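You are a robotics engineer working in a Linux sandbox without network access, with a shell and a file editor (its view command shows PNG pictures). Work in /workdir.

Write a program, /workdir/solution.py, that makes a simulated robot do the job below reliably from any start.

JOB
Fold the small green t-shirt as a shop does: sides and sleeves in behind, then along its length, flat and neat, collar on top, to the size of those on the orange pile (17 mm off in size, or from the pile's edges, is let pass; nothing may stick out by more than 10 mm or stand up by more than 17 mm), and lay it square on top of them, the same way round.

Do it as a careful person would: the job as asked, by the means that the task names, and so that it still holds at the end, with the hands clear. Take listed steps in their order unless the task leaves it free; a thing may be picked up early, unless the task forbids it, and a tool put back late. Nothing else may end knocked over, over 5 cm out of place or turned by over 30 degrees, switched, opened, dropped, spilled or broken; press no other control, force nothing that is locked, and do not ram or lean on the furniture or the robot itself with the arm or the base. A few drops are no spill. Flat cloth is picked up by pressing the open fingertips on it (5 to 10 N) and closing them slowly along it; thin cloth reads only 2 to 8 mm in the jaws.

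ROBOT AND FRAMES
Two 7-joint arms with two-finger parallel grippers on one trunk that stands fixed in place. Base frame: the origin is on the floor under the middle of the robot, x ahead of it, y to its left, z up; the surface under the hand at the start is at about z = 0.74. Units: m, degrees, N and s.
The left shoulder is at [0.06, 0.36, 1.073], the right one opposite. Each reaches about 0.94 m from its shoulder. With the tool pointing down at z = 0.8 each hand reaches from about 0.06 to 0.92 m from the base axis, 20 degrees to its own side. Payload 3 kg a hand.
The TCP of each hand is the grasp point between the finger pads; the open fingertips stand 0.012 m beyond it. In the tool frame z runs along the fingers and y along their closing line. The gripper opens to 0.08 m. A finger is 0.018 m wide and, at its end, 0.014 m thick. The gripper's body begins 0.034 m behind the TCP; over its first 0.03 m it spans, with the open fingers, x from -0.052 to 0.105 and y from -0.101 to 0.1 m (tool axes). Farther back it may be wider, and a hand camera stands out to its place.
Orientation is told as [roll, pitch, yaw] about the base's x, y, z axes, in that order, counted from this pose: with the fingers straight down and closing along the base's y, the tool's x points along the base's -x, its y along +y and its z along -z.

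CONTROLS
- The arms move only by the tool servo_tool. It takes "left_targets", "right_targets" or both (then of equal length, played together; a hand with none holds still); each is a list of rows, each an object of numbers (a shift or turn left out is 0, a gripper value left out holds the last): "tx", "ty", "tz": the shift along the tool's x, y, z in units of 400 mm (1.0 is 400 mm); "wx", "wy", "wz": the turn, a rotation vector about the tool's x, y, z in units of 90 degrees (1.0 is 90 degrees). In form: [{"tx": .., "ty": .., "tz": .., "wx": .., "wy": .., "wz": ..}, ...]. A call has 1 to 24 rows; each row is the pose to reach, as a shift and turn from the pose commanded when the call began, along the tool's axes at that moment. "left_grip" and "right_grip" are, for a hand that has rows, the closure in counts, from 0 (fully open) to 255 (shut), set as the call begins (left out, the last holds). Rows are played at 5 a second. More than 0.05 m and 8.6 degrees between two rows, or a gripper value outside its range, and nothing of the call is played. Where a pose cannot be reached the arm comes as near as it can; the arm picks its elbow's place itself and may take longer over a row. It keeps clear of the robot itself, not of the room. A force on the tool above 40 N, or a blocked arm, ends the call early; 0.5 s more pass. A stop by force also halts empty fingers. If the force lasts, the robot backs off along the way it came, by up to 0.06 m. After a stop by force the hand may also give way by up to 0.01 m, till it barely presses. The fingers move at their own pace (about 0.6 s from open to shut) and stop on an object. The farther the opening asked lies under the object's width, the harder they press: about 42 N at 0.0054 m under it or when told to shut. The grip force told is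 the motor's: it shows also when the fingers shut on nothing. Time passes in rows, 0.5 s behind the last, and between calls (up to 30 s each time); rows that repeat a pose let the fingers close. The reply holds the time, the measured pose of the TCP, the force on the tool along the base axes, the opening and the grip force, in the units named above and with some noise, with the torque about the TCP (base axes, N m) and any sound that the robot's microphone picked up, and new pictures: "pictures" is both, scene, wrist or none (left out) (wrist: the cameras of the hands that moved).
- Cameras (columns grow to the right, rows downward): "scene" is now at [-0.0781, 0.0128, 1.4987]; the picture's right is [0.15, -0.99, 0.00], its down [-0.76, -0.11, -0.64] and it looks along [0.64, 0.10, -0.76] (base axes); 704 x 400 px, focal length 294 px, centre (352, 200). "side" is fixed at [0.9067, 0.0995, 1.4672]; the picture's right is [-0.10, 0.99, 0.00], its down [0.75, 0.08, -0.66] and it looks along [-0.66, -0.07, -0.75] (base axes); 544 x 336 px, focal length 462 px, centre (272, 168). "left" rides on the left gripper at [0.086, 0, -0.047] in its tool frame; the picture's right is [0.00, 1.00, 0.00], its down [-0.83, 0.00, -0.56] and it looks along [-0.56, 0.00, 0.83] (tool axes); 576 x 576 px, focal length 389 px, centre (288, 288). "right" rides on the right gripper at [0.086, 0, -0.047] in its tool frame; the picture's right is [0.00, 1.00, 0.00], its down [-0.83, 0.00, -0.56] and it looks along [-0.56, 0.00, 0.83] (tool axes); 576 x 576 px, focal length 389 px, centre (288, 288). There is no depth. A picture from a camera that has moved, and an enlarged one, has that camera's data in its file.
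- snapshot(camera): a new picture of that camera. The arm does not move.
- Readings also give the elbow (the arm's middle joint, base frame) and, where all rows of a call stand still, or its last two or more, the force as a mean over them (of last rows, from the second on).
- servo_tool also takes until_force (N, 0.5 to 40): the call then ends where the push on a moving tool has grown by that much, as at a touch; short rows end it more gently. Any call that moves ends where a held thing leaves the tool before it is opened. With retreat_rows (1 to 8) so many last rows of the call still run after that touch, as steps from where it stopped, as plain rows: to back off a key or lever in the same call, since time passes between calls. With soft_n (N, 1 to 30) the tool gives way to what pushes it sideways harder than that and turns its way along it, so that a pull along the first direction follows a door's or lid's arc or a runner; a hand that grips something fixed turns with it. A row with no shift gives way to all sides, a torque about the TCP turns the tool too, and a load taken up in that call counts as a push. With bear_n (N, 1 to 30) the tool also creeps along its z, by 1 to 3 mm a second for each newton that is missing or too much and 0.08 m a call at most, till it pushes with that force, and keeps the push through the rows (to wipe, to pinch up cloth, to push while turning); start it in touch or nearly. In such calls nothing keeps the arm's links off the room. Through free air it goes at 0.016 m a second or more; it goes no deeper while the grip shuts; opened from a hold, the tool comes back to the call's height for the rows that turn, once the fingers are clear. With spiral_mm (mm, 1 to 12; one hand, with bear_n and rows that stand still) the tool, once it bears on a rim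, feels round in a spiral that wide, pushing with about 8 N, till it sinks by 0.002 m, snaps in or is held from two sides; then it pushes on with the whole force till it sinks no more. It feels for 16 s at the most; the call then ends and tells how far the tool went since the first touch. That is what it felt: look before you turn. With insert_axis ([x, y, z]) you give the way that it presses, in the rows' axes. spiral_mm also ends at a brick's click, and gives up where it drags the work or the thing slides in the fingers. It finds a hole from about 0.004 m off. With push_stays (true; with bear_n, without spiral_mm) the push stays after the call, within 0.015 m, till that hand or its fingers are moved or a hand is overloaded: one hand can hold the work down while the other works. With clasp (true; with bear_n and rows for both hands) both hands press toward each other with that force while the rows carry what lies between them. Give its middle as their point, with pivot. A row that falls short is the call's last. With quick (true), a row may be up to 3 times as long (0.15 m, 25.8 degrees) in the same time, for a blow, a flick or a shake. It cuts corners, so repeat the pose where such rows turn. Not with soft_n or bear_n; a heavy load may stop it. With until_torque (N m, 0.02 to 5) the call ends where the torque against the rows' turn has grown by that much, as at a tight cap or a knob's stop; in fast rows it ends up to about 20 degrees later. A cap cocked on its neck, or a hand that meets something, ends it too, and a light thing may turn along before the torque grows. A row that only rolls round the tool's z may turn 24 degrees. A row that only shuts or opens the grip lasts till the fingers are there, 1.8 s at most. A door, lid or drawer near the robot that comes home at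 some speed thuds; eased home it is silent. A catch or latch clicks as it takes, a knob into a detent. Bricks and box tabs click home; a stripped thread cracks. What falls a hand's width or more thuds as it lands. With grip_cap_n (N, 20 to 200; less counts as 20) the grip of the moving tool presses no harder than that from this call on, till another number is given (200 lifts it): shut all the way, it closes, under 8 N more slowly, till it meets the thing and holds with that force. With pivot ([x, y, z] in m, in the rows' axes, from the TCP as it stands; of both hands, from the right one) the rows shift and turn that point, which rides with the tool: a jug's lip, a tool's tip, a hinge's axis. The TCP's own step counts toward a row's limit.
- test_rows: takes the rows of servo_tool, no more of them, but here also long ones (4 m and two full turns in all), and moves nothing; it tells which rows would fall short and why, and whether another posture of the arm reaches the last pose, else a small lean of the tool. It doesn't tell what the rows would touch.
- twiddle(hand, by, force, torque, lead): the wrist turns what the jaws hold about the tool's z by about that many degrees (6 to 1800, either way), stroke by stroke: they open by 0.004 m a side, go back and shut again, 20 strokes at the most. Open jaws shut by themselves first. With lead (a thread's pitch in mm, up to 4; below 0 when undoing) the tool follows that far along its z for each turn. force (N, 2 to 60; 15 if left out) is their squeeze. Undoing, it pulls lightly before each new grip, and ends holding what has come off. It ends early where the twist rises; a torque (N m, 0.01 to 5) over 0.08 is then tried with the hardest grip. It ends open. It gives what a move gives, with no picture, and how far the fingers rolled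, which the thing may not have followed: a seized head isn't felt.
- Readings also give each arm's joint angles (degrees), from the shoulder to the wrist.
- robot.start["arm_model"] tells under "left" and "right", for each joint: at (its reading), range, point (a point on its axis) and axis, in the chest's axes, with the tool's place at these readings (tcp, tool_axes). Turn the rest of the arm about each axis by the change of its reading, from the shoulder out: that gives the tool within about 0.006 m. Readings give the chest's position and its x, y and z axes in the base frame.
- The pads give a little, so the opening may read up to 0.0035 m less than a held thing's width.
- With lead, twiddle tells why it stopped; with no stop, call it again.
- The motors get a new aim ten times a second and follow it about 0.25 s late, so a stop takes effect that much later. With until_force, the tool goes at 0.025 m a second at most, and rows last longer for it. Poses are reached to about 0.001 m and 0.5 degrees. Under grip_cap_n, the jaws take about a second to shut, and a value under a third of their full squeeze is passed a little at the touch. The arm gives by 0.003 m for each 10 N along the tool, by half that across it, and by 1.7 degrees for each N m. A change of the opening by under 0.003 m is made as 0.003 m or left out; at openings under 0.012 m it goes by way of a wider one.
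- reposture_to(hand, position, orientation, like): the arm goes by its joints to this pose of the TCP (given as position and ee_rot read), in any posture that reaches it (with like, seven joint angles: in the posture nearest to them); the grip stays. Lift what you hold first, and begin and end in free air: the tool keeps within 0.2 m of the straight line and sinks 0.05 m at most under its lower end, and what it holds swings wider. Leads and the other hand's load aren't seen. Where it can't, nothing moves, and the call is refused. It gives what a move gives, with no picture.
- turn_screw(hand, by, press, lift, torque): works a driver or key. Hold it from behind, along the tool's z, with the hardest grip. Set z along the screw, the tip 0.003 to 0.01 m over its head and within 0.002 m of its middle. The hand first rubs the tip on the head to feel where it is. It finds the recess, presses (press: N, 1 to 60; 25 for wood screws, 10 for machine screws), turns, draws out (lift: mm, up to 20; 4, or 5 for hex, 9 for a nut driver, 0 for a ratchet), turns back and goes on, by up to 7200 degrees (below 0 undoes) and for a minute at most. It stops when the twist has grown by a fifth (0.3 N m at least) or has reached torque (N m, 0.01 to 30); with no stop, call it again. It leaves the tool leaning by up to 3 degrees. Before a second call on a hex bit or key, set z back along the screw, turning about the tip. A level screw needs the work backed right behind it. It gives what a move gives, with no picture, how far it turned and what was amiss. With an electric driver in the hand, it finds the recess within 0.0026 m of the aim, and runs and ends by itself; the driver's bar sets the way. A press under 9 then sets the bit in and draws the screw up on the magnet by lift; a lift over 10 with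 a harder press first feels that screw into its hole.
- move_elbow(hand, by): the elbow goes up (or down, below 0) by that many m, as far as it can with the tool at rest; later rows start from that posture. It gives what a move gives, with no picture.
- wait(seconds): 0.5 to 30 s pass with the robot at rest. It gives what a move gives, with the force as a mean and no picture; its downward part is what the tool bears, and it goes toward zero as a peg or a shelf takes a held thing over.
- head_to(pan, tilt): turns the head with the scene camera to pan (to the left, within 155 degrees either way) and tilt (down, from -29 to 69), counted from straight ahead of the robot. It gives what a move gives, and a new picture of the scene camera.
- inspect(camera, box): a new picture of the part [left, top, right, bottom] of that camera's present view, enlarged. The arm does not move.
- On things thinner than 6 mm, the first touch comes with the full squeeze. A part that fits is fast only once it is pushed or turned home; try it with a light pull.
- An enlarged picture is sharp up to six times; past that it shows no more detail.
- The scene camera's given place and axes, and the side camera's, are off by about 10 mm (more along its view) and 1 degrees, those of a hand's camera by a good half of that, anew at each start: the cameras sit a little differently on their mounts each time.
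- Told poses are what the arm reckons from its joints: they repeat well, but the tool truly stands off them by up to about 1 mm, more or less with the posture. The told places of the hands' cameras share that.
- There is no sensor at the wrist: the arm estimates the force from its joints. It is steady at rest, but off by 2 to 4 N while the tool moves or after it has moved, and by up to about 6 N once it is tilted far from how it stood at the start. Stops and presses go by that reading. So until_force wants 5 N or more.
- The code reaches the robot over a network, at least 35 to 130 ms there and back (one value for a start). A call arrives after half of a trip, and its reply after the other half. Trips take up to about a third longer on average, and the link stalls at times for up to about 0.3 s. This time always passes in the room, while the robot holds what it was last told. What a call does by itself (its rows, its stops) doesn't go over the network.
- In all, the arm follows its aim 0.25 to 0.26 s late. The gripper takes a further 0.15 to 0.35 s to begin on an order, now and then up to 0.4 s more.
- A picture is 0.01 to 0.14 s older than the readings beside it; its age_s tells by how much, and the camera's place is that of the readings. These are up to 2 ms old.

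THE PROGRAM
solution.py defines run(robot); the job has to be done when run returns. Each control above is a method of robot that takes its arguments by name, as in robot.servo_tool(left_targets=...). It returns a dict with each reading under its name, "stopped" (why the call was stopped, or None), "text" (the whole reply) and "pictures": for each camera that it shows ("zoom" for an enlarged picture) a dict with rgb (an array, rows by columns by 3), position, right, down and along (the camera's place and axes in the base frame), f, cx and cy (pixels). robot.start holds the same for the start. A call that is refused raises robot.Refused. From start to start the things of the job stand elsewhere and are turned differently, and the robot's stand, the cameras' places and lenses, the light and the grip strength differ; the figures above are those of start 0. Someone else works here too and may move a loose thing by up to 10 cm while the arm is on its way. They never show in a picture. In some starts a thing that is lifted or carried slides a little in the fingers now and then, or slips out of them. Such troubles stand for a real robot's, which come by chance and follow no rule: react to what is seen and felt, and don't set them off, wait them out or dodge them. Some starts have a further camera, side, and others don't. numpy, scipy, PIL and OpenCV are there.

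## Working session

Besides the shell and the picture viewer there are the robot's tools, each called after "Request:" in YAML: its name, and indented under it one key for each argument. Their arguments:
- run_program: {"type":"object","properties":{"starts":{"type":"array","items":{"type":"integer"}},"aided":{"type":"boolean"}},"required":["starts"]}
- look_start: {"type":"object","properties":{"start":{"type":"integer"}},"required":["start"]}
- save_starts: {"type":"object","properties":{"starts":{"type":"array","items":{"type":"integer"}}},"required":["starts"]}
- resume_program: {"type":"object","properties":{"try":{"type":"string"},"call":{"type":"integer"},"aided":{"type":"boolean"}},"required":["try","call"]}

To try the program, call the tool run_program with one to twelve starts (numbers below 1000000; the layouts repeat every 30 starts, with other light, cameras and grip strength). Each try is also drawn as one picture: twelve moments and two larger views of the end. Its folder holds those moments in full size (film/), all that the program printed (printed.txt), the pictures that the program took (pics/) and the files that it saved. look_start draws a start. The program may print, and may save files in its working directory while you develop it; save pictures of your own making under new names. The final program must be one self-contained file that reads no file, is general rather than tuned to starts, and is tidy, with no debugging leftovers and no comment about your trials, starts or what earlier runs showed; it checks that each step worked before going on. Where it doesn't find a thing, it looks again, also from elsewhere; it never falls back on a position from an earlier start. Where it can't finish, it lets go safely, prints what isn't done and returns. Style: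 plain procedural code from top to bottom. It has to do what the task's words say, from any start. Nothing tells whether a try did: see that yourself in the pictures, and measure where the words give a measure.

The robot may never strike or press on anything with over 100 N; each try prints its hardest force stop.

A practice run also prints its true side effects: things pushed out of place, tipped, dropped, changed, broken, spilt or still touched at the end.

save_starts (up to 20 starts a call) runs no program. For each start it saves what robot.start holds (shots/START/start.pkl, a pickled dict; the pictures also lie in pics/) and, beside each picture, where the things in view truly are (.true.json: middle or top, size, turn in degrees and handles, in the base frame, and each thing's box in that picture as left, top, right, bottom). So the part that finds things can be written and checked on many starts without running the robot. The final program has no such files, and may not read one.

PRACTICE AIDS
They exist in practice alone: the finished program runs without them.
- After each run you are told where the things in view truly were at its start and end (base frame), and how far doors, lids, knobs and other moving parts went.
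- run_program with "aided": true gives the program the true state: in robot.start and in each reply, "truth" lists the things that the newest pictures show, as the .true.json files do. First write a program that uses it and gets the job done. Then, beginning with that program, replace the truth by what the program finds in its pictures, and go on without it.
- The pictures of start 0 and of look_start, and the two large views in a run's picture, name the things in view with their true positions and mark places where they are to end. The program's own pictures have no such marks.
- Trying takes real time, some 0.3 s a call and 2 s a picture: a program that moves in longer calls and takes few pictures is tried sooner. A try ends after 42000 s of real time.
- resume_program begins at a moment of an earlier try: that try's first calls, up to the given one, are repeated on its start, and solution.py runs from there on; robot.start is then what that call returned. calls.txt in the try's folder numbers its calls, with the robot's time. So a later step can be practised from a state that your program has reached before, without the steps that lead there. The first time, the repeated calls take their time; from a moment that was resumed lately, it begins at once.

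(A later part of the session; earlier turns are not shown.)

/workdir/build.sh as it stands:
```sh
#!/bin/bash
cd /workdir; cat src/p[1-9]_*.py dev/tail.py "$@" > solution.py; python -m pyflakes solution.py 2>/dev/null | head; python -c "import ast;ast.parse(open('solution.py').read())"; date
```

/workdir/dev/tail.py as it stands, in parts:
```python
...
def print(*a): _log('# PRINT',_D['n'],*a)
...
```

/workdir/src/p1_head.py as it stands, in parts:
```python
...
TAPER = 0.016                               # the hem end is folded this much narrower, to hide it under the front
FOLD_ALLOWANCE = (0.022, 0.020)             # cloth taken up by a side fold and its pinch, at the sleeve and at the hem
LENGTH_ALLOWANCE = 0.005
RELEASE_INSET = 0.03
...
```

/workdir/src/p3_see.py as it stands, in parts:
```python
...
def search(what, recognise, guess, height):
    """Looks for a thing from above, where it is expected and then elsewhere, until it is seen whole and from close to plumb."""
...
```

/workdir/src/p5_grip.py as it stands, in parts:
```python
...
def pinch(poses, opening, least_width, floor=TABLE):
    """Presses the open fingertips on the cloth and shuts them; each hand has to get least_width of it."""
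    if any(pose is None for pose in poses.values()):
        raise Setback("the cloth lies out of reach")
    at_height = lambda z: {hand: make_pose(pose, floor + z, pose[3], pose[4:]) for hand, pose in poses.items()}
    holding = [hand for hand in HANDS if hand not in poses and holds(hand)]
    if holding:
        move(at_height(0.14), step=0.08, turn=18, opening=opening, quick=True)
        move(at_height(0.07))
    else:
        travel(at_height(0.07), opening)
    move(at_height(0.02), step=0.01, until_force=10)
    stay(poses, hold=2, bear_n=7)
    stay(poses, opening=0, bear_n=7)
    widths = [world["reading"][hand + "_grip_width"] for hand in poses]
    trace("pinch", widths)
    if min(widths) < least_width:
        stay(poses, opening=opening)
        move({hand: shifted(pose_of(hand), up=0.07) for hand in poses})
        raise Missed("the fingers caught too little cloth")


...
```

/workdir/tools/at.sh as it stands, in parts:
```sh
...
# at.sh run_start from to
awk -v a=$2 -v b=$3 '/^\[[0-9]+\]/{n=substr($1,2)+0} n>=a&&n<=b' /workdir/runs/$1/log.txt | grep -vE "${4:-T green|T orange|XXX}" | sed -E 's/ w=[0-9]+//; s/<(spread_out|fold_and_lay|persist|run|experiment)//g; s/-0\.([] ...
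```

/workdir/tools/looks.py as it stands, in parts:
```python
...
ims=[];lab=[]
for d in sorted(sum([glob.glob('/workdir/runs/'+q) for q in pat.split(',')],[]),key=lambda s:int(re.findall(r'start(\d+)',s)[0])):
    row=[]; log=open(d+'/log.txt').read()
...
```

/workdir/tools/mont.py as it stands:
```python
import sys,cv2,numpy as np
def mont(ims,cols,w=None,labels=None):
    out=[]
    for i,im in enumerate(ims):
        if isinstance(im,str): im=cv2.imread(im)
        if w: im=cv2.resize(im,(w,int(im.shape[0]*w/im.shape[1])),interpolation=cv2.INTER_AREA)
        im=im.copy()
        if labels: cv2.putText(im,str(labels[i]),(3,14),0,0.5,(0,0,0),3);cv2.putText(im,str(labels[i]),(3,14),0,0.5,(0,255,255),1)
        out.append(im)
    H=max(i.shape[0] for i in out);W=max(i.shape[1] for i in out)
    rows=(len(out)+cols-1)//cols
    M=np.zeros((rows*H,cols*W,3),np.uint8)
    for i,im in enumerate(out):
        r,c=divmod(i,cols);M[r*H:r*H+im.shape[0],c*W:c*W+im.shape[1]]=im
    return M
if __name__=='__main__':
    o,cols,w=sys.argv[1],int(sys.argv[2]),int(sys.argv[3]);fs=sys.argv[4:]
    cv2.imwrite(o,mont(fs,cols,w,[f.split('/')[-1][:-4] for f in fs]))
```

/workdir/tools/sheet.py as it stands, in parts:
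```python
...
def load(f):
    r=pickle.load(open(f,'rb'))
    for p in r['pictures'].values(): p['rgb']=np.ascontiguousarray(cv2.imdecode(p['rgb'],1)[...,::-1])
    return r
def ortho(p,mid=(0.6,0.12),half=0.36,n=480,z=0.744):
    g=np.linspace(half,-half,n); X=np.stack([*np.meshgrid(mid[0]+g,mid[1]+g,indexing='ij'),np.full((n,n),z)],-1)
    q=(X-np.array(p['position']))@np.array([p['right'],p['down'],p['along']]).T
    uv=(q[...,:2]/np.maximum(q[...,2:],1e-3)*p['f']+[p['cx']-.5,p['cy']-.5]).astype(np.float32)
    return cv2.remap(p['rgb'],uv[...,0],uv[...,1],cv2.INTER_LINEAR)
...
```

View /workdir/view/a.png

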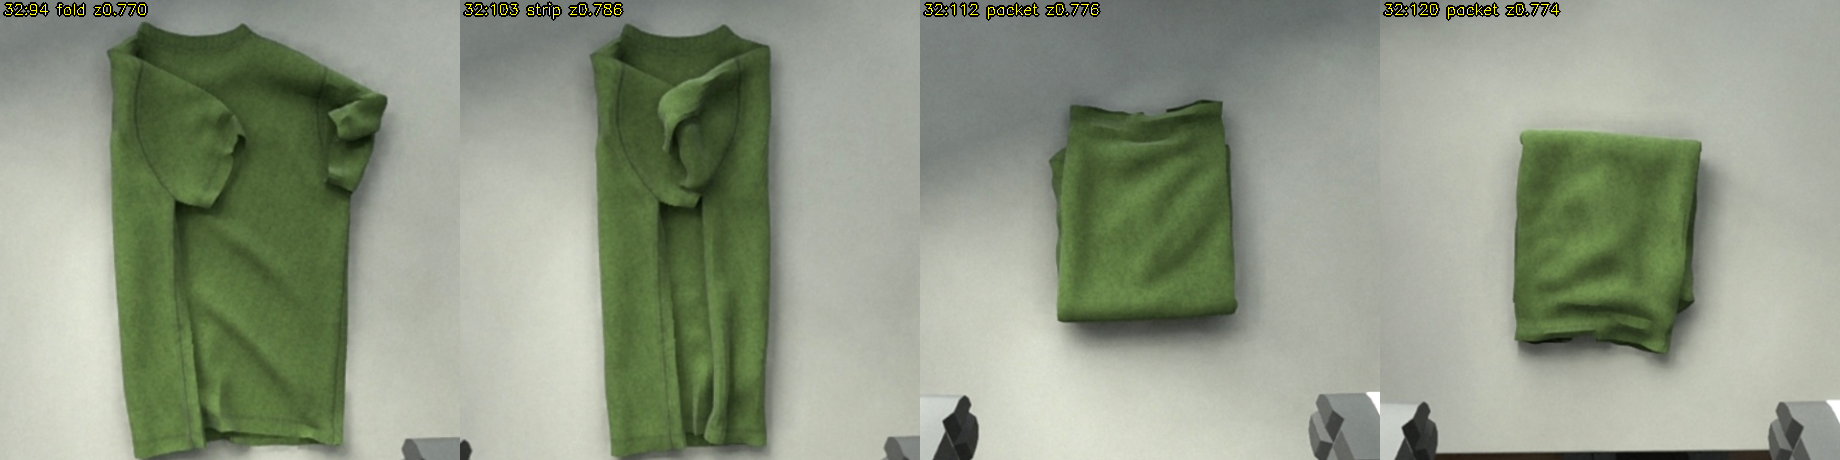

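```bash
cd /workdir && sed -i 's/^FOLD_ALLOWANCE = (0.022, 0.020) /FOLD_ALLOWANCE = (0.037, 0.042) /; s/^LENGTH_ALLOWANCE = 0.005/LENGTH_ALLOWANCE = 0.052/' src/p1_head.py && cat > tools/brief.py <<'E'
# brief.py runprefix: one compact line per start
import sys,glob,re
for d in sorted(sum([glob.glob('/workdir/runs/'+q) for q in sys.argv[1].split(',')],[]),key=lambda s:int(re.findall(r'start(\d+)',s)[0])):
    out=[];skip=sys.argv[2].split(',') if len(sys.argv)>2 else []
    for l in open(d+'/log.txt').read().split('\n'):
        m=re.match(r'# (\d+) (\w+) ?(.*)',l)
        if m:
            n,k,r=m.groups()
            if k in('survey','tail','pile','span','fold') and k not in skip or (k in skip and k not in('survey','tail','pile','span','fold')): continue
            if k=='look': a=r.split(); r='%s %.2f/%.2f/%.2f%s'%(a[0][:4],*map(float,a[1:4]),'F' if a[4]=='True' else ''); k=''
            elif k=='pinch': k=''; r='p'+','.join('%d'%(float(x)*1e4) for x in r.strip('[]').split(','))
            else: r=re.sub(r'-?0\.\d+',lambda x:'%d'%round(float(x.group())*1000),r)
            out.append((n+':' if not r.startswith('p') or k else '')+(k+' ' if k else '')+r)
        elif l.startswith('# PRINT'): out.append('!'+l[8:])
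        elif l.startswith('# EXC'): out.append('!!EXC')
        elif 'STOP' in l and 'force on the tool chan' not in l: out.append('STOP'+l.split()[0]+l.split('STOP')[1][:80])
        elif 'TXT' in l and ('out of reach' in l): out.append('short('+re.sub(r'.*\(row \d+: ','',l)[:30]+')')
        elif 'TXT' in l and not re.search('stopped in row|every row|would fall short|stops so far',l): out.append('TXT '+l[8:100])
    print(d.split('start')[1]+')',' '.join(out))
E
./build.sh
```

```text
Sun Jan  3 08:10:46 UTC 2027
```

Request:
run_program:
  starts: [60,61,62,64,66,71,76,79,83,86]
  aided: true

```text
start 60: the program ran to its end; ended at 367 s after 184 calls; force stops 0; side effects: none; picture: runs/020_start60/film.png
truly, at the start (base frame, m): small green t-shirt middle [0.542, 0.08, 0.766], its own corners (two of the hem, then the upper outer ends) [[0.559, 0.072, 0.741], [0.529, 0.132, 0.741], [0.51, 0.169, 0.745], [0.603, 0.002, 0.741]], the middle of its top edge [0.549, 0.194, 0.741], 24% lying open; folded orange t-shirt middle [0.535, -0.307, 0.771], turned -101.0 degrees; folded orange t-shirt middle [0.545, -0.309, 0.75], turned -103.0 degrees
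truly, at the end (base frame, m): small green t-shirt middle [0.522, -0.307, 0.795], its own corners (two of the hem, then the upper outer ends) [[0.607, -0.262, 0.791], [0.556, -0.394, 0.797], [0.571, -0.303, 0.805], [0.587, -0.318, 0.806]], the middle of its top edge [0.645, -0.342, 0.783], 32% lying open; folded orange t-shirt middle [0.535, -0.307, 0.771], turned -101.0 degrees; folded orange t-shirt middle [0.545, -0.309, 0.75], turned -103.0 degrees

start 61: the program ran to its end; ended at 265 s after 131 calls; force stops 0; side effects: none; picture: runs/020_start61/film.png
truly, at the start (base frame, m): small green t-shirt middle [0.579, -0.043, 0.766], its own corners (two of the hem, then the upper outer ends) [[0.595, -0.053, 0.741], [0.573, 0.01, 0.741], [0.558, 0.05, 0.745], [0.63, -0.127, 0.741]], the middle of its top edge [0.6, 0.07, 0.741], 24% lying open; folded orange t-shirt middle [0.634, -0.336, 0.771], turned -93.0 degrees; folded orange t-shirt middle [0.644, -0.336, 0.75], turned -96.0 degrees
truly, at the end (base frame, m): small green t-shirt middle [0.671, 0.053, 0.752], its own corners (two of the hem, then the upper outer ends) [[0.757, 0.007, 0.757], [0.754, 0.089, 0.758], [0.699, 0.023, 0.755], [0.7, 0.098, 0.751]], the middle of its top edge [0.797, 0.044, 0.742], 28% lying open; folded orange t-shirt middle [0.634, -0.336, 0.771], turned -93.0 degrees; folded orange t-shirt middle [0.644, -0.336, 0.75], turned -96.0 degrees

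start 62: the program ran to its end; ended at 431 s after 218 calls; force stops 1, the hardest at 40 N; side effects: none; picture: runs/020_start62/film.png
truly, at the start (base frame, m): small green t-shirt middle [0.533, -0.029, 0.766], its own corners (two of the hem, then the upper outer ends) [[0.549, -0.041, 0.741], [0.532, 0.024, 0.741], [0.521, 0.065, 0.745], [0.576, -0.118, 0.741]], the middle of its top edge [0.565, 0.081, 0.741], 24% lying open; folded orange t-shirt middle [0.602, -0.403, 0.771], turned -122.0 degrees; folded orange t-shirt middle [0.61, -0.4, 0.75], turned -125.0 degrees
truly, at the end (base frame, m): small green t-shirt middle [0.603, -0.39, 0.795], its own corners (two of the hem, then the upper outer ends) [[0.692, -0.375, 0.793], [0.604, -0.475, 0.8], [0.642, -0.474, 0.783], [0.654, -0.412, 0.804]], the middle of its top edge [0.712, -0.443, 0.783], 30% lying open; folded orange t-shirt middle [0.615, -0.395, 0.771], turned -120.0 degrees; folded orange t-shirt middle [0.626, -0.384, 0.75], turned -115.0 degrees

start 64: the program ran to its end; ended at 200 s after 110 calls; force stops 0; side effects: none; picture: runs/020_start64/film.png
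truly, at the start (base frame, m): small green t-shirt middle [0.553, -0.028, 0.766], its own corners (two of the hem, then the upper outer ends) [[0.571, -0.034, 0.741], [0.536, 0.023, 0.741], [0.514, 0.059, 0.745], [0.621, -0.1, 0.741]], the middle of its top edge [0.551, 0.087, 0.741], 24% lying open; folded orange t-shirt middle [0.646, -0.262, 0.771], turned -72.0 degrees; folded orange t-shirt middle [0.655, -0.251, 0.75], turned -75.0 degrees
truly, at the end (base frame, m): small green t-shirt middle [0.599, 0.134, 0.748], its own corners (two of the hem, then the upper outer ends) [[0.372, 0.102, 0.759], [0.385, 0.158, 0.761], [0.703, 0.099, 0.757], [0.704, 0.183, 0.758]], the middle of its top edge [0.796, 0.131, 0.742], 52% lying open

start 66: the program ran to its end; ended at 400 s after 211 calls; force stops 0; side effects: tee pile was pushed out of place; picture: runs/020_start66/film.png
truly, at the start (base frame, m): small green t-shirt middle [0.697, -0.148, 0.766], its own corners (two of the hem, then the upper outer ends) [[0.713, -0.158, 0.741], [0.691, -0.095, 0.741], [0.676, -0.056, 0.745], [0.748, -0.233, 0.741]], the middle of its top edge [0.718, -0.035, 0.741], 24% lying open; folded orange t-shirt middle [0.702, -0.459, 0.771], turned -100.0 degrees; folded orange t-shirt middle [0.712, -0.461, 0.75], turned -103.0 degrees
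truly, at the end (base frame, m): small green t-shirt middle [0.606, 0.137, 0.768], its own corners (two of the hem, then the upper outer ends) [[0.612, 0.151, 0.742], [0.651, 0.038, 0.746], [0.62, 0.099, 0.741], [0.604, 0.12, 0.756]], the middle of its top edge [0.725, 0.136, 0.748], 21% lying open

start 71: the program ran to its end; ended at 174 s after 96 calls; force stops 0; side effects: none; picture: runs/020_start71/film.png
truly, at the start (base frame, m): small green t-shirt middle [0.633, 0.043, 0.766], its own corners (two of the hem, then the upper outer ends) [[0.65, 0.036, 0.741], [0.618, 0.094, 0.741], [0.597, 0.131, 0.745], [0.697, -0.032, 0.741]], the middle of its top edge [0.636, 0.158, 0.741], 24% lying open; folded orange t-shirt middle [0.622, -0.247, 0.771], turned -94.0 degrees; folded orange t-shirt middle [0.632, -0.248, 0.75], turned -96.0 degrees
truly, at the end (base frame, m): small green t-shirt middle [0.651, 0.107, 0.746], its own corners (two of the hem, then the upper outer ends) [[0.419, -0.001, 0.749], [0.447, 0.168, 0.751], [0.748, 0.129, 0.765], [0.776, -0.057, 0.758]], the middle of its top edge [0.852, 0.12, 0.745], 73% lying open; folded orange t-shirt middle [0.622, -0.247, 0.771], turned -94.0 degrees

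start 76: the program ran to its end; ended at 464 s after 230 calls; force stops 1, the hardest at 40 N; side effects: none; picture: runs/020_start76/film.png
truly, at the start (base frame, m): small green t-shirt middle [0.501, -0.029, 0.766], its own corners (two of the hem, then the upper outer ends) [[0.52, -0.033, 0.741], [0.478, 0.019, 0.741], [0.451, 0.052, 0.745], [0.577, -0.092, 0.741]], the middle of its top edge [0.484, 0.085, 0.741], 24% lying open; folded orange t-shirt middle [0.49, -0.471, 0.771], turned -108.0 degrees; folded orange t-shirt middle [0.499, -0.47, 0.75], turned -111.0 degrees
truly, at the end (base frame, m): small green t-shirt middle [0.471, -0.466, 0.795], its own corners (two of the hem, then the upper outer ends) [[0.546, -0.414, 0.791], [0.513, -0.537, 0.787], [0.538, -0.478, 0.799], [0.542, -0.448, 0.798]], the middle of its top edge [0.599, -0.469, 0.773], 32% lying open; folded orange t-shirt middle [0.475, -0.469, 0.771], turned -100.0 degrees; folded orange t-shirt middle [0.484, -0.477, 0.75], turned -100.0 degrees

start 79: the program ran to its end; ended at 420 s after 223 calls; force stops 0; side effects: none; picture: runs/020_start79/film.png
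truly, at the start (base frame, m): small green t-shirt middle [0.704, -0.02, 0.766], its own corners (two of the hem, then the upper outer ends) [[0.722, -0.025, 0.741], [0.682, 0.029, 0.741], [0.657, 0.063, 0.745], [0.777, -0.086, 0.741]], the middle of its top edge [0.691, 0.094, 0.741], 24% lying open; folded orange t-shirt middle [0.738, -0.345, 0.771], turned -105.0 degrees; folded orange t-shirt middle [0.748, -0.345, 0.75], turned -107.0 degrees
truly, at the end (base frame, m): small green t-shirt middle [0.721, -0.34, 0.795], its own corners (two of the hem, then the upper outer ends) [[0.804, -0.328, 0.794], [0.771, -0.427, 0.794], [0.769, -0.325, 0.8], [0.772, -0.319, 0.801]], the middle of its top edge [0.835, -0.379, 0.783], 31% lying open

start 83: the program ran to its end; ended at 207 s after 112 calls; force stops 0; side effects: none; picture: runs/020_start83/film.png
truly, at the start (base frame, m): small green t-shirt middle [0.585, 0.115, 0.766], its own corners (two of the hem, then the upper outer ends) [[0.6, 0.103, 0.741], [0.587, 0.169, 0.741], [0.579, 0.21, 0.745], [0.623, 0.024, 0.741]], the middle of its top edge [0.624, 0.224, 0.741], 24% lying open; folded orange t-shirt middle [0.521, -0.227, 0.771], turned -68.0 degrees; folded orange t-shirt middle [0.529, -0.219, 0.75], turned -71.0 degrees
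truly, at the end (base frame, m): small green t-shirt middle [0.589, 0.193, 0.748], its own corners (two of the hem, then the upper outer ends) [[0.378, 0.143, 0.756], [0.382, 0.192, 0.759], [0.706, 0.171, 0.758], [0.69, 0.259, 0.759]], the middle of its top edge [0.783, 0.214, 0.742], 51% lying open; folded orange t-shirt middle [0.521, -0.227, 0.771], turned -68.0 degrees; folded orange t-shirt middle [0.529, -0.219, 0.75], turned -71.0 degrees

start 86: the program ran to its end; ended at 388 s after 203 calls; force stops 1, the hardest at 40 N; side effects: none; picture: runs/020_start86/film.png
truly, at the start (base frame, m): small green t-shirt middle [0.702, -0.003, 0.766], its own corners (two of the hem, then the upper outer ends) [[0.721, -0.007, 0.741], [0.679, 0.045, 0.741], [0.653, 0.078, 0.745], [0.778, -0.067, 0.741]], the middle of its top edge [0.686, 0.111, 0.741], 24% lying open; folded orange t-shirt middle [0.713, -0.231, 0.771], turned -110.0 degrees; folded orange t-shirt middle [0.723, -0.228, 0.75], turned -113.0 degrees
truly, at the end (base frame, m): small green t-shirt middle [0.702, -0.227, 0.796], its own corners (two of the hem, then the upper outer ends) [[0.787, -0.177, 0.783], [0.755, -0.291, 0.795], [0.752, -0.193, 0.808], [0.752, -0.221, 0.805]], the middle of its top edge [0.828, -0.238, 0.783], 31% lying open
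```

```bash
cd /workdir && python tools/brief.py '020_*'; python tools/looks.py view/a.png '020_*' 10 185 1,11
```

```text
60) 34:None 0.26/0.50/0.61 p33 p36 57:ends 0.50/0.66/0.91 p30,27 71:shou 0.67/0.78/0.73F p33,36 81:hem 0.76/0.74/0.83 p27,36 99:shou 0.72/0.99/0.75F p36,39 109:hem 0.89/0.99/0.90 p45,27 p36,33 143:strip [182,181,182,180,164] 438 [-1000,32] p36,39 152:packet [695,68] 471 [229,192] [[584,162],[582,-31]] 164:packet [492,110] 175.4 [229,193] [[593,7],[614,199]] 168:packet [491,110] 175.6 [229,193] [[593,7],[614,199]] p60,60 179:packet [534,-308] -13.95 [240,213] [[437,-190],[399,-379]] 179:laid [-118,-110] [124,104]
61) 34:None 0.25/0.48/0.61 p34 p34 59:ends 0.48/0.67/0.94 p34,30 73:shou 0.58/0.92/0.55F p34,35 83:hem 0.88/0.77/0.94 p38,26 p37,40 105:strip [181,178,178,174,156] 436 [-999,46] p28,62 !111 Trying again: the fingers caught too little cloth. 113:strip [181,178,178,175,165] 437 [-999,47] p28,74 !119 Trying again: the fingers caught too little cloth. 121:strip [181,178,179,177,171] 435 [-999,37] p51,43 !126 Not done: the cloth slipped out of the fingers.
62) 36:None 0.26/0.50/0.62 p26 p32 61:ends 0.44/0.65/0.83 p28,28 75:shou 0.54/0.74/0.58F p28,32 85:hem 0.79/0.69/0.91 p23,23 99:shou 0.78/0.97/0.64F p32,23 113:hem 0.81/0.91/0.91 p26,26 123:hem 0.92/0.95/0.81 p35,26 p35,28 150:strip [186,182,183,179,164] 436 [-1000,12] p32,32 159:packet [694,43] -2.784 [231,192] [[581,144],[581,-46]] 171:packet [488,109] 176.8 [230,190] [[600,8],[603,196]] 173:push right 90 [658,-181] 2.361 0 STOP[178] stopped in row 21 (right hand): the force on the tool passed its limit at 40 N  !178 While sliding the pile: a move was stopped: stopped in row 21 (right hand): the force on the tool passed its limit at 40 N (the readings are from after the stop); the commanded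 pose is now the measured one. 181:push right 90 [651,-190] -503 0 191:packet [488,108] 177.3 [231,189] [[600,8],[603,196]] p61,52 202:packet [650,-195] 4.588 [242,207] [[522,-103],[537,-290]] 202:laid [-120,-105] [124,103] 204:push right -90 [609,-403] -27.47 18
64) 36:None 0.26/0.49/0.63 p34 p36 61:ends 0.71/0.99/0.58 p36,36 71:hem 0.93/1.00/0.91 p40,36 p42,34 105:strip [181,180,179,178,163] 442 [-1.,3] !105 Not done: the hands would meet.
66) 38:None 0.26/0.50/0.62 p35 p33 63:ends 0.47/0.64/0.89 p33,46 77:shou 0.62/0.83/0.55F !77 Spreading the shirt: an edge of the shirt is not where it was expected. 88:hem 0.62/0.83/0.54F p23 p33 111:ends 0.43/0.69/0.92 p31,31 125:shou 0.64/0.89/0.57F p31,28 135:hem 0.90/0.88/0.85 p42,28 p33,37 160:strip [185,182,183,182,164] 439 [-999,-37] p46,46 173:packet [699,67] 4.441 [217,197] [[586,150],[598,-37]] 181:packet [538,105] -175.7 [217,200] [[650,23],[641,207]] 187:push right 90 [679,-246] 22.03 0 198:packet [538,105] -175.6 [218,200] [[650,24],[641,208]] p73,62 short(the arm would meet the other a) !205 Not done: a hand fell short of its place.
71) 34:None 0.25/0.48/0.61 p32 p42 57:ends 0.30/0.60/0.82 p64,38 69:shou 0.58/0.86/0.71F p32,32 79:hem 0.86/0.94/0.92 p32,35 !91 Not done: the cloth slipped out of the fingers.
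76) 38:None 0.25/0.48/0.60 p37 p37 63:ends 0.49/0.67/0.91 p23,27 77:shou 0.77/0.70/0.85F p41,34 87:hem 0.75/0.76/0.85 p31,34 101:shou 0.66/0.91/0.56F p31,34 115:hem 0.84/0.82/0.84 p23,23 125:hem 0.89/0.96/0.85 p34,31 p41,31 151:strip [188,183,184,179,163] 436 [-1000,-29] p31,34 160:packet [701,41] -903 [232,188] [[584,134],[592,-51]] 172:packet [487,112] 178.7 [232,188] [[602,16],[599,200]] 174:push right 90 [508,-346] -2.493 0 184:packet [487,112] 178.7 [232,188] [[602,16],[599,200]] p65,68 short(the arm would meet the other a) 199:packet [510,-349] 4.751 [241,207] [[396,-256],[393,-438]] 199:laid [-109,-103] [131,105] 201:push right -90 [501,-474] -14.27 21 STOP[206] stopped in row 11 (right hand): the force on the tool passed its limit at 40 N  !206 While sliding the pile: a move was stopped: stopped in row 11 (right hand): the force on the tool passed its limit at 40 N (the readings are from after the stop); the commanded pose is now the measured one. 209:push right -90 [494,-473] -1760 19 217:push right 180 [486,-470] -9.43 13
79) 36:None 0.26/0.50/0.60 p31 p31 61:ends 0.50/0.66/0.97 p23,31 75:shou 0.49/0.68/0.58F p27 p35 102:ends 0.47/0.68/0.92 p31,31 116:shou 0.67/0.97/0.58F p35,23 126:hem 0.82/1.00/0.91 p35,20 !132 Spreading the shirt: the fingers caught too little cloth. 139:None 0.94/0.99/0.92 p43,31 p35,31 164:strip [191,190,189,183,170] 446 [-993,-120] p265,43 173:packet [702,78] 2.598 [214,207] [[591,169],[602,-26]] 185:packet [547,104] -176.7 [212,201] [[656,11],[648,209]] 187:push right 90 [698,-182] 11.14 7 197:packet [547,104] -176.5 [214,201] [[656,12],[648,209]] p82,78 208:packet [705,-183] 1890 [232,215] [[574,-107],[608,-296]] 208:laid [-114,-107] [119,107] 210:push right -90 [744,-348] -14.57 8
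83) 36:None 0.26/0.49/0.61 p30 p43 61:ends 0.71/0.99/0.56 p35,23 71:hem 0.96/0.99/0.93 p43,27 p38,35 107:strip [182,181,182,181,170] 434 [-993,-114] !107 Not done: the hands would meet.
86) 38:None 0.26/0.50/0.60 p36 !46 Spreading the shirt: the hanging end of the shirt is not to be seen. 54:ends 0.26/0.48/0.65 p32 p28 77:ends 0.42/0.68/0.84 p25,34 91:shou 0.53/0.84/0.59F p32,33 101:hem 0.84/0.85/0.89 p18,32 !107 Spreading the shirt: the fingers caught too little cloth. 114:None 0.94/0.89/0.90 p39,33 p36,36 136:strip [192,188,185,180,161] 440 [-998,67] p39,63 145:packet [695,151] -7.357 [228,194] [[590,260],[584,72]] 157:packet [548,173] -173.9 [228,195] [[675,89],[641,277]] 159:push right 90 [704,-102] -1.865 5 169:packet [549,173] -173.9 [227,195] [[676,89],[641,277]] p54,79 180:packet [709,-102] 3.333 [245,213] [[588,-8],[590,-194]] 180:laid [-119,-104] [127,110] 182:push left -90 [706,-227] -7.723 25 STOP[187] stopped in row 9 (left hand): the force on the tool passed its limit at 40 N (t !187 While sliding the pile: a move was stopped: stopped in row 9 (left hand): the force on the tool passed its limit at 40 N (the readings are from after the stop); the commanded pose is now the measured one. 190:push right -90 [714,-231] -8.758 21
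```

View /workdir/view/a.png

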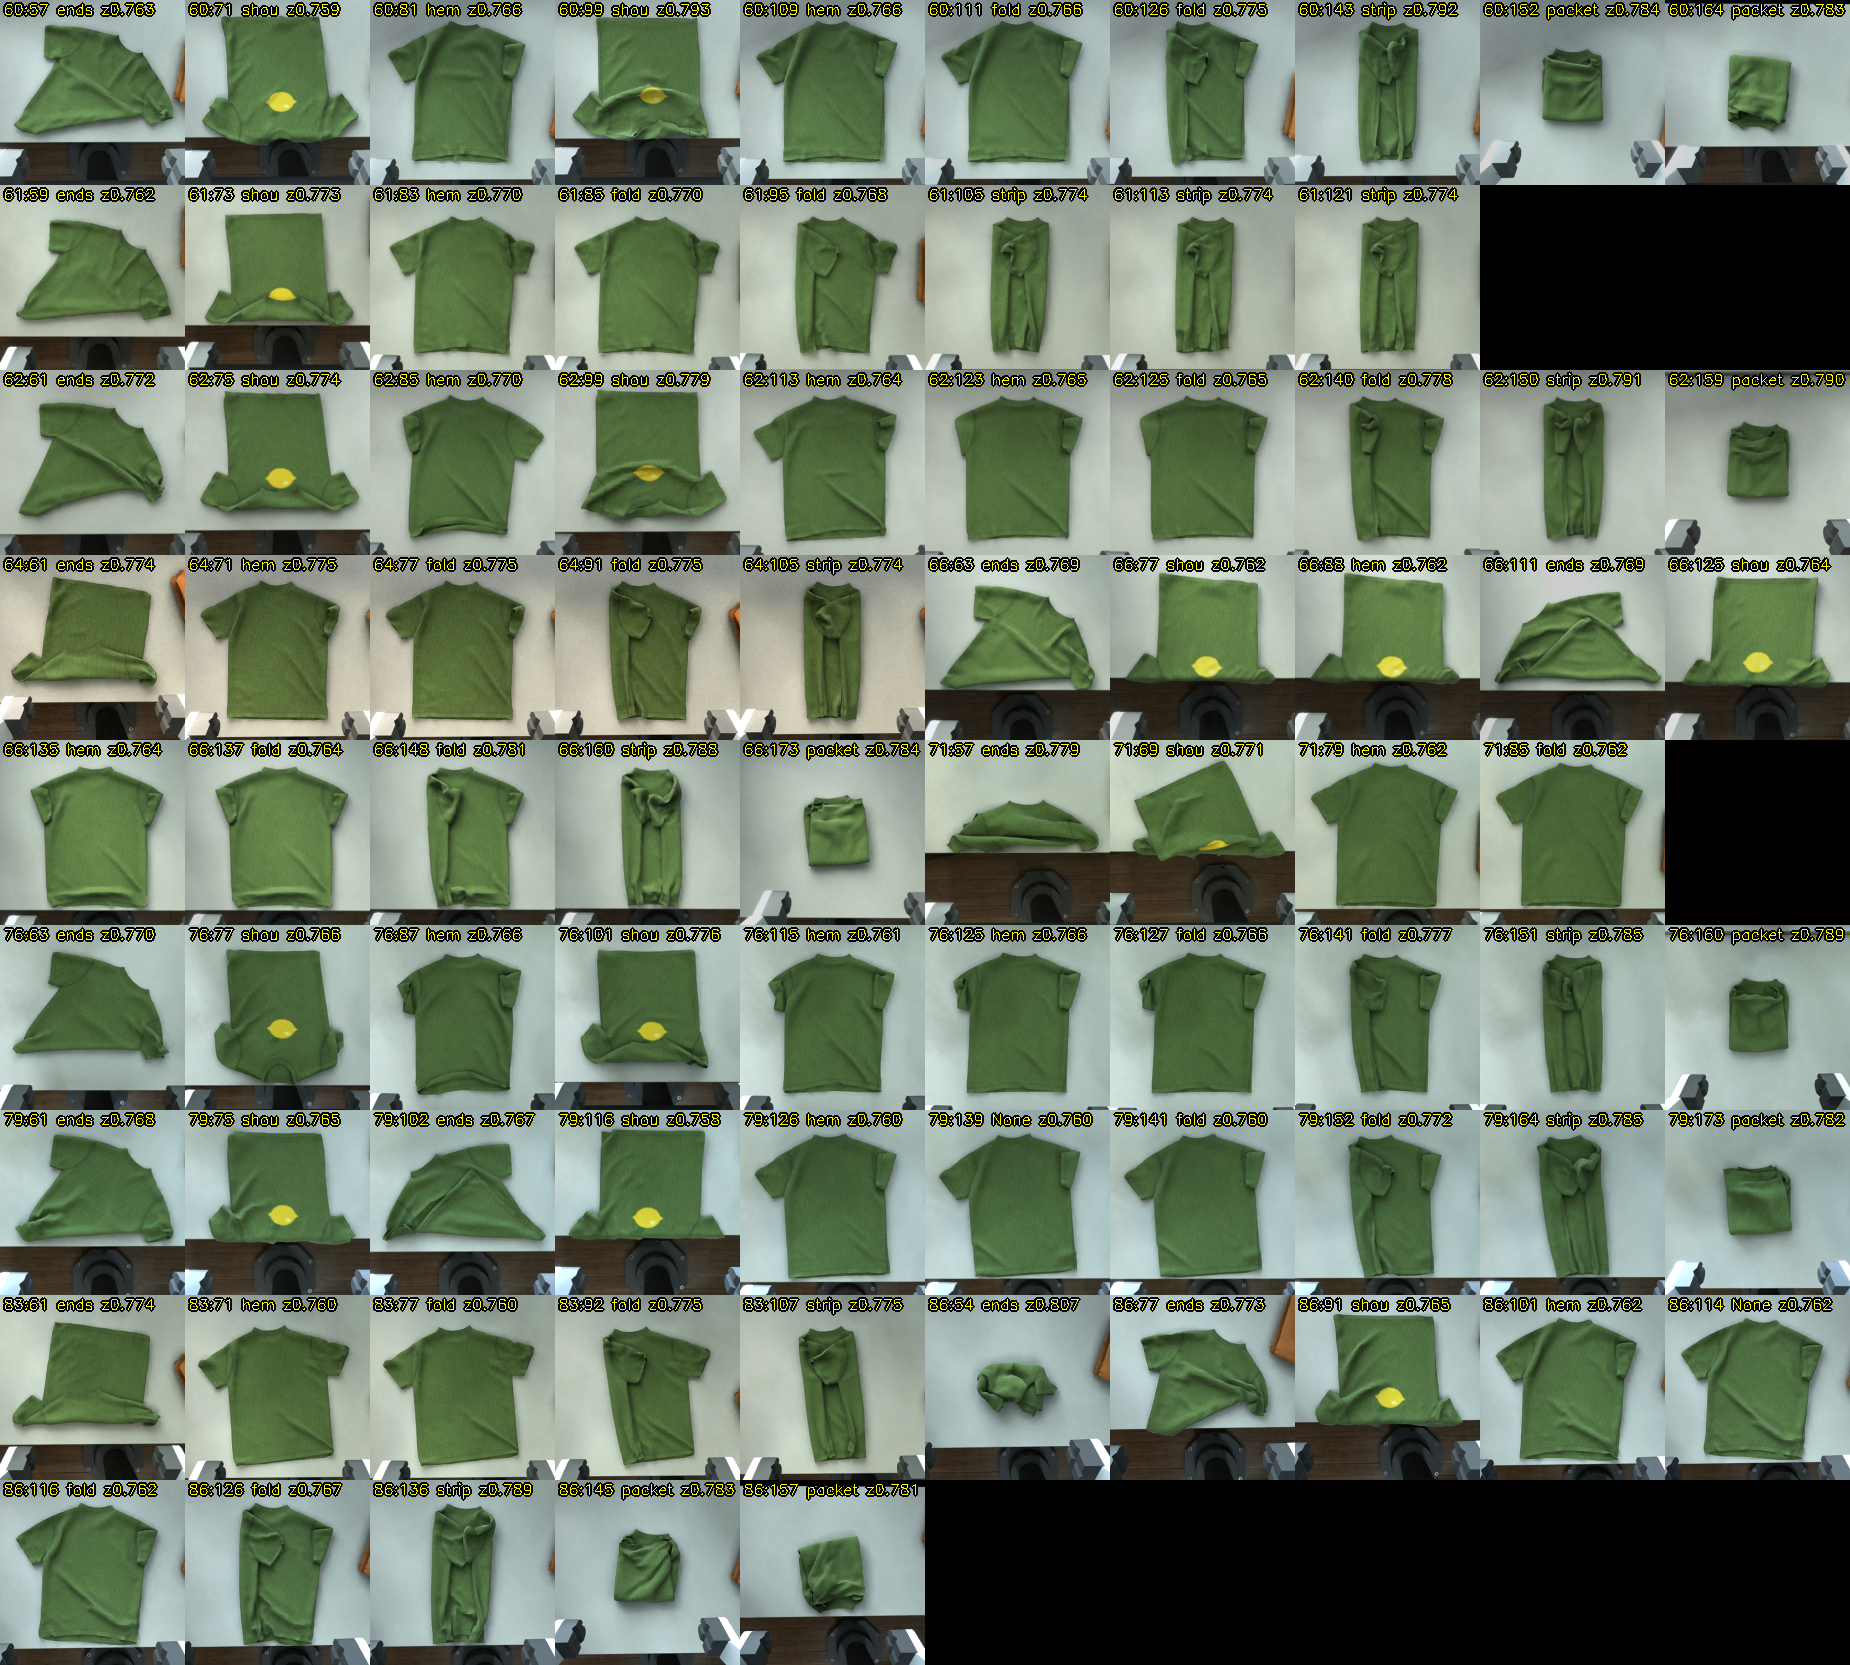

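```bash
cd /workdir && cat > tools/laid.py <<'E'
# laid.py out pat [width]: close top views of the strip, the packets and the laid shirt
import sys;sys.path.insert(0,'/workdir/tools')
from sheet import *
out,pat=sys.argv[1],sys.argv[2]; w=int(sys.argv[3]) if len(sys.argv)>3 else 370; cols=int(sys.argv[4]) if len(sys.argv)>4 else 5
kinds=(sys.argv[5] if len(sys.argv)>5 else 'strip,first,last,laid').split(',')
rows={k:[] for k in kinds}
for d in sorted(sum([glob.glob('/workdir/runs/'+q) for q in pat.split(',')],[]),key=lambda s:int(re.findall(r'start(\d+)',s)[0])):
    log=open(d+'/log.txt').read(); ev=[(int(a),b,c) for a,b,c in re.findall(r'^# (\d+) (strip|packet|laid) (\S*)',log,re.M)]
    laid=[e[0] for e in ev if e[1]=='laid']; pk=[e for e in ev if e[1]=='packet' and e[0] not in laid]
    if 'laid' in kinds and not laid: continue
    pick={'strip':[e for e in ev if e[1]=='strip'][-1:],'first':pk[:1],'last':pk[-1:],'laid':[e for e in ev if e[1]=='packet' and e[0] in laid][-1:],'laid0':[e for e in ev if e[1]=='packet' and e[0] in laid][:1]}
    for k in kinds:
        if not pick[k]: rows[k].append((np.zeros((8,8,3),np.uint8),'')); continue
        n,_,mid=pick[k][0]; r=load(d+'/r%03d.pkl'%n); p=list(r['pictures'].values())[0]
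        t=[t for t in r.get('truth') or [] if 'green' in t['name']]
        mid=eval(mid) if k!='strip' else (t[0]['centre'][:2] if t else (0.6,0.08))
        im=ortho(p,mid,0.24 if k=='strip' else 0.15,560,z=0.795 if 'laid' in k else 0.752)[...,::-1]; im=np.clip(im*(200/max(np.percentile(im,85),50)),0,255).astype(np.uint8)
        rows[k].append((im,d.split('start')[1]+':%d'%n+(' z%.3f'%t[0]['top_z'] if t else '')))
N=len(rows[kinds[0]]); al=[]
for i in range(0,N,cols):
    for k in kinds: al+=(rows[k][i:i+cols]+[(np.zeros((8,8,3),np.uint8),'')]*cols)[:cols]
cv2.imwrite(out,mont([a for a,b in al],cols,w,[b for a,b in al]))
E
python tools/laid.py view/b.png '020_*' 360 5 strip,last,laid
```

```text
(no output)
```

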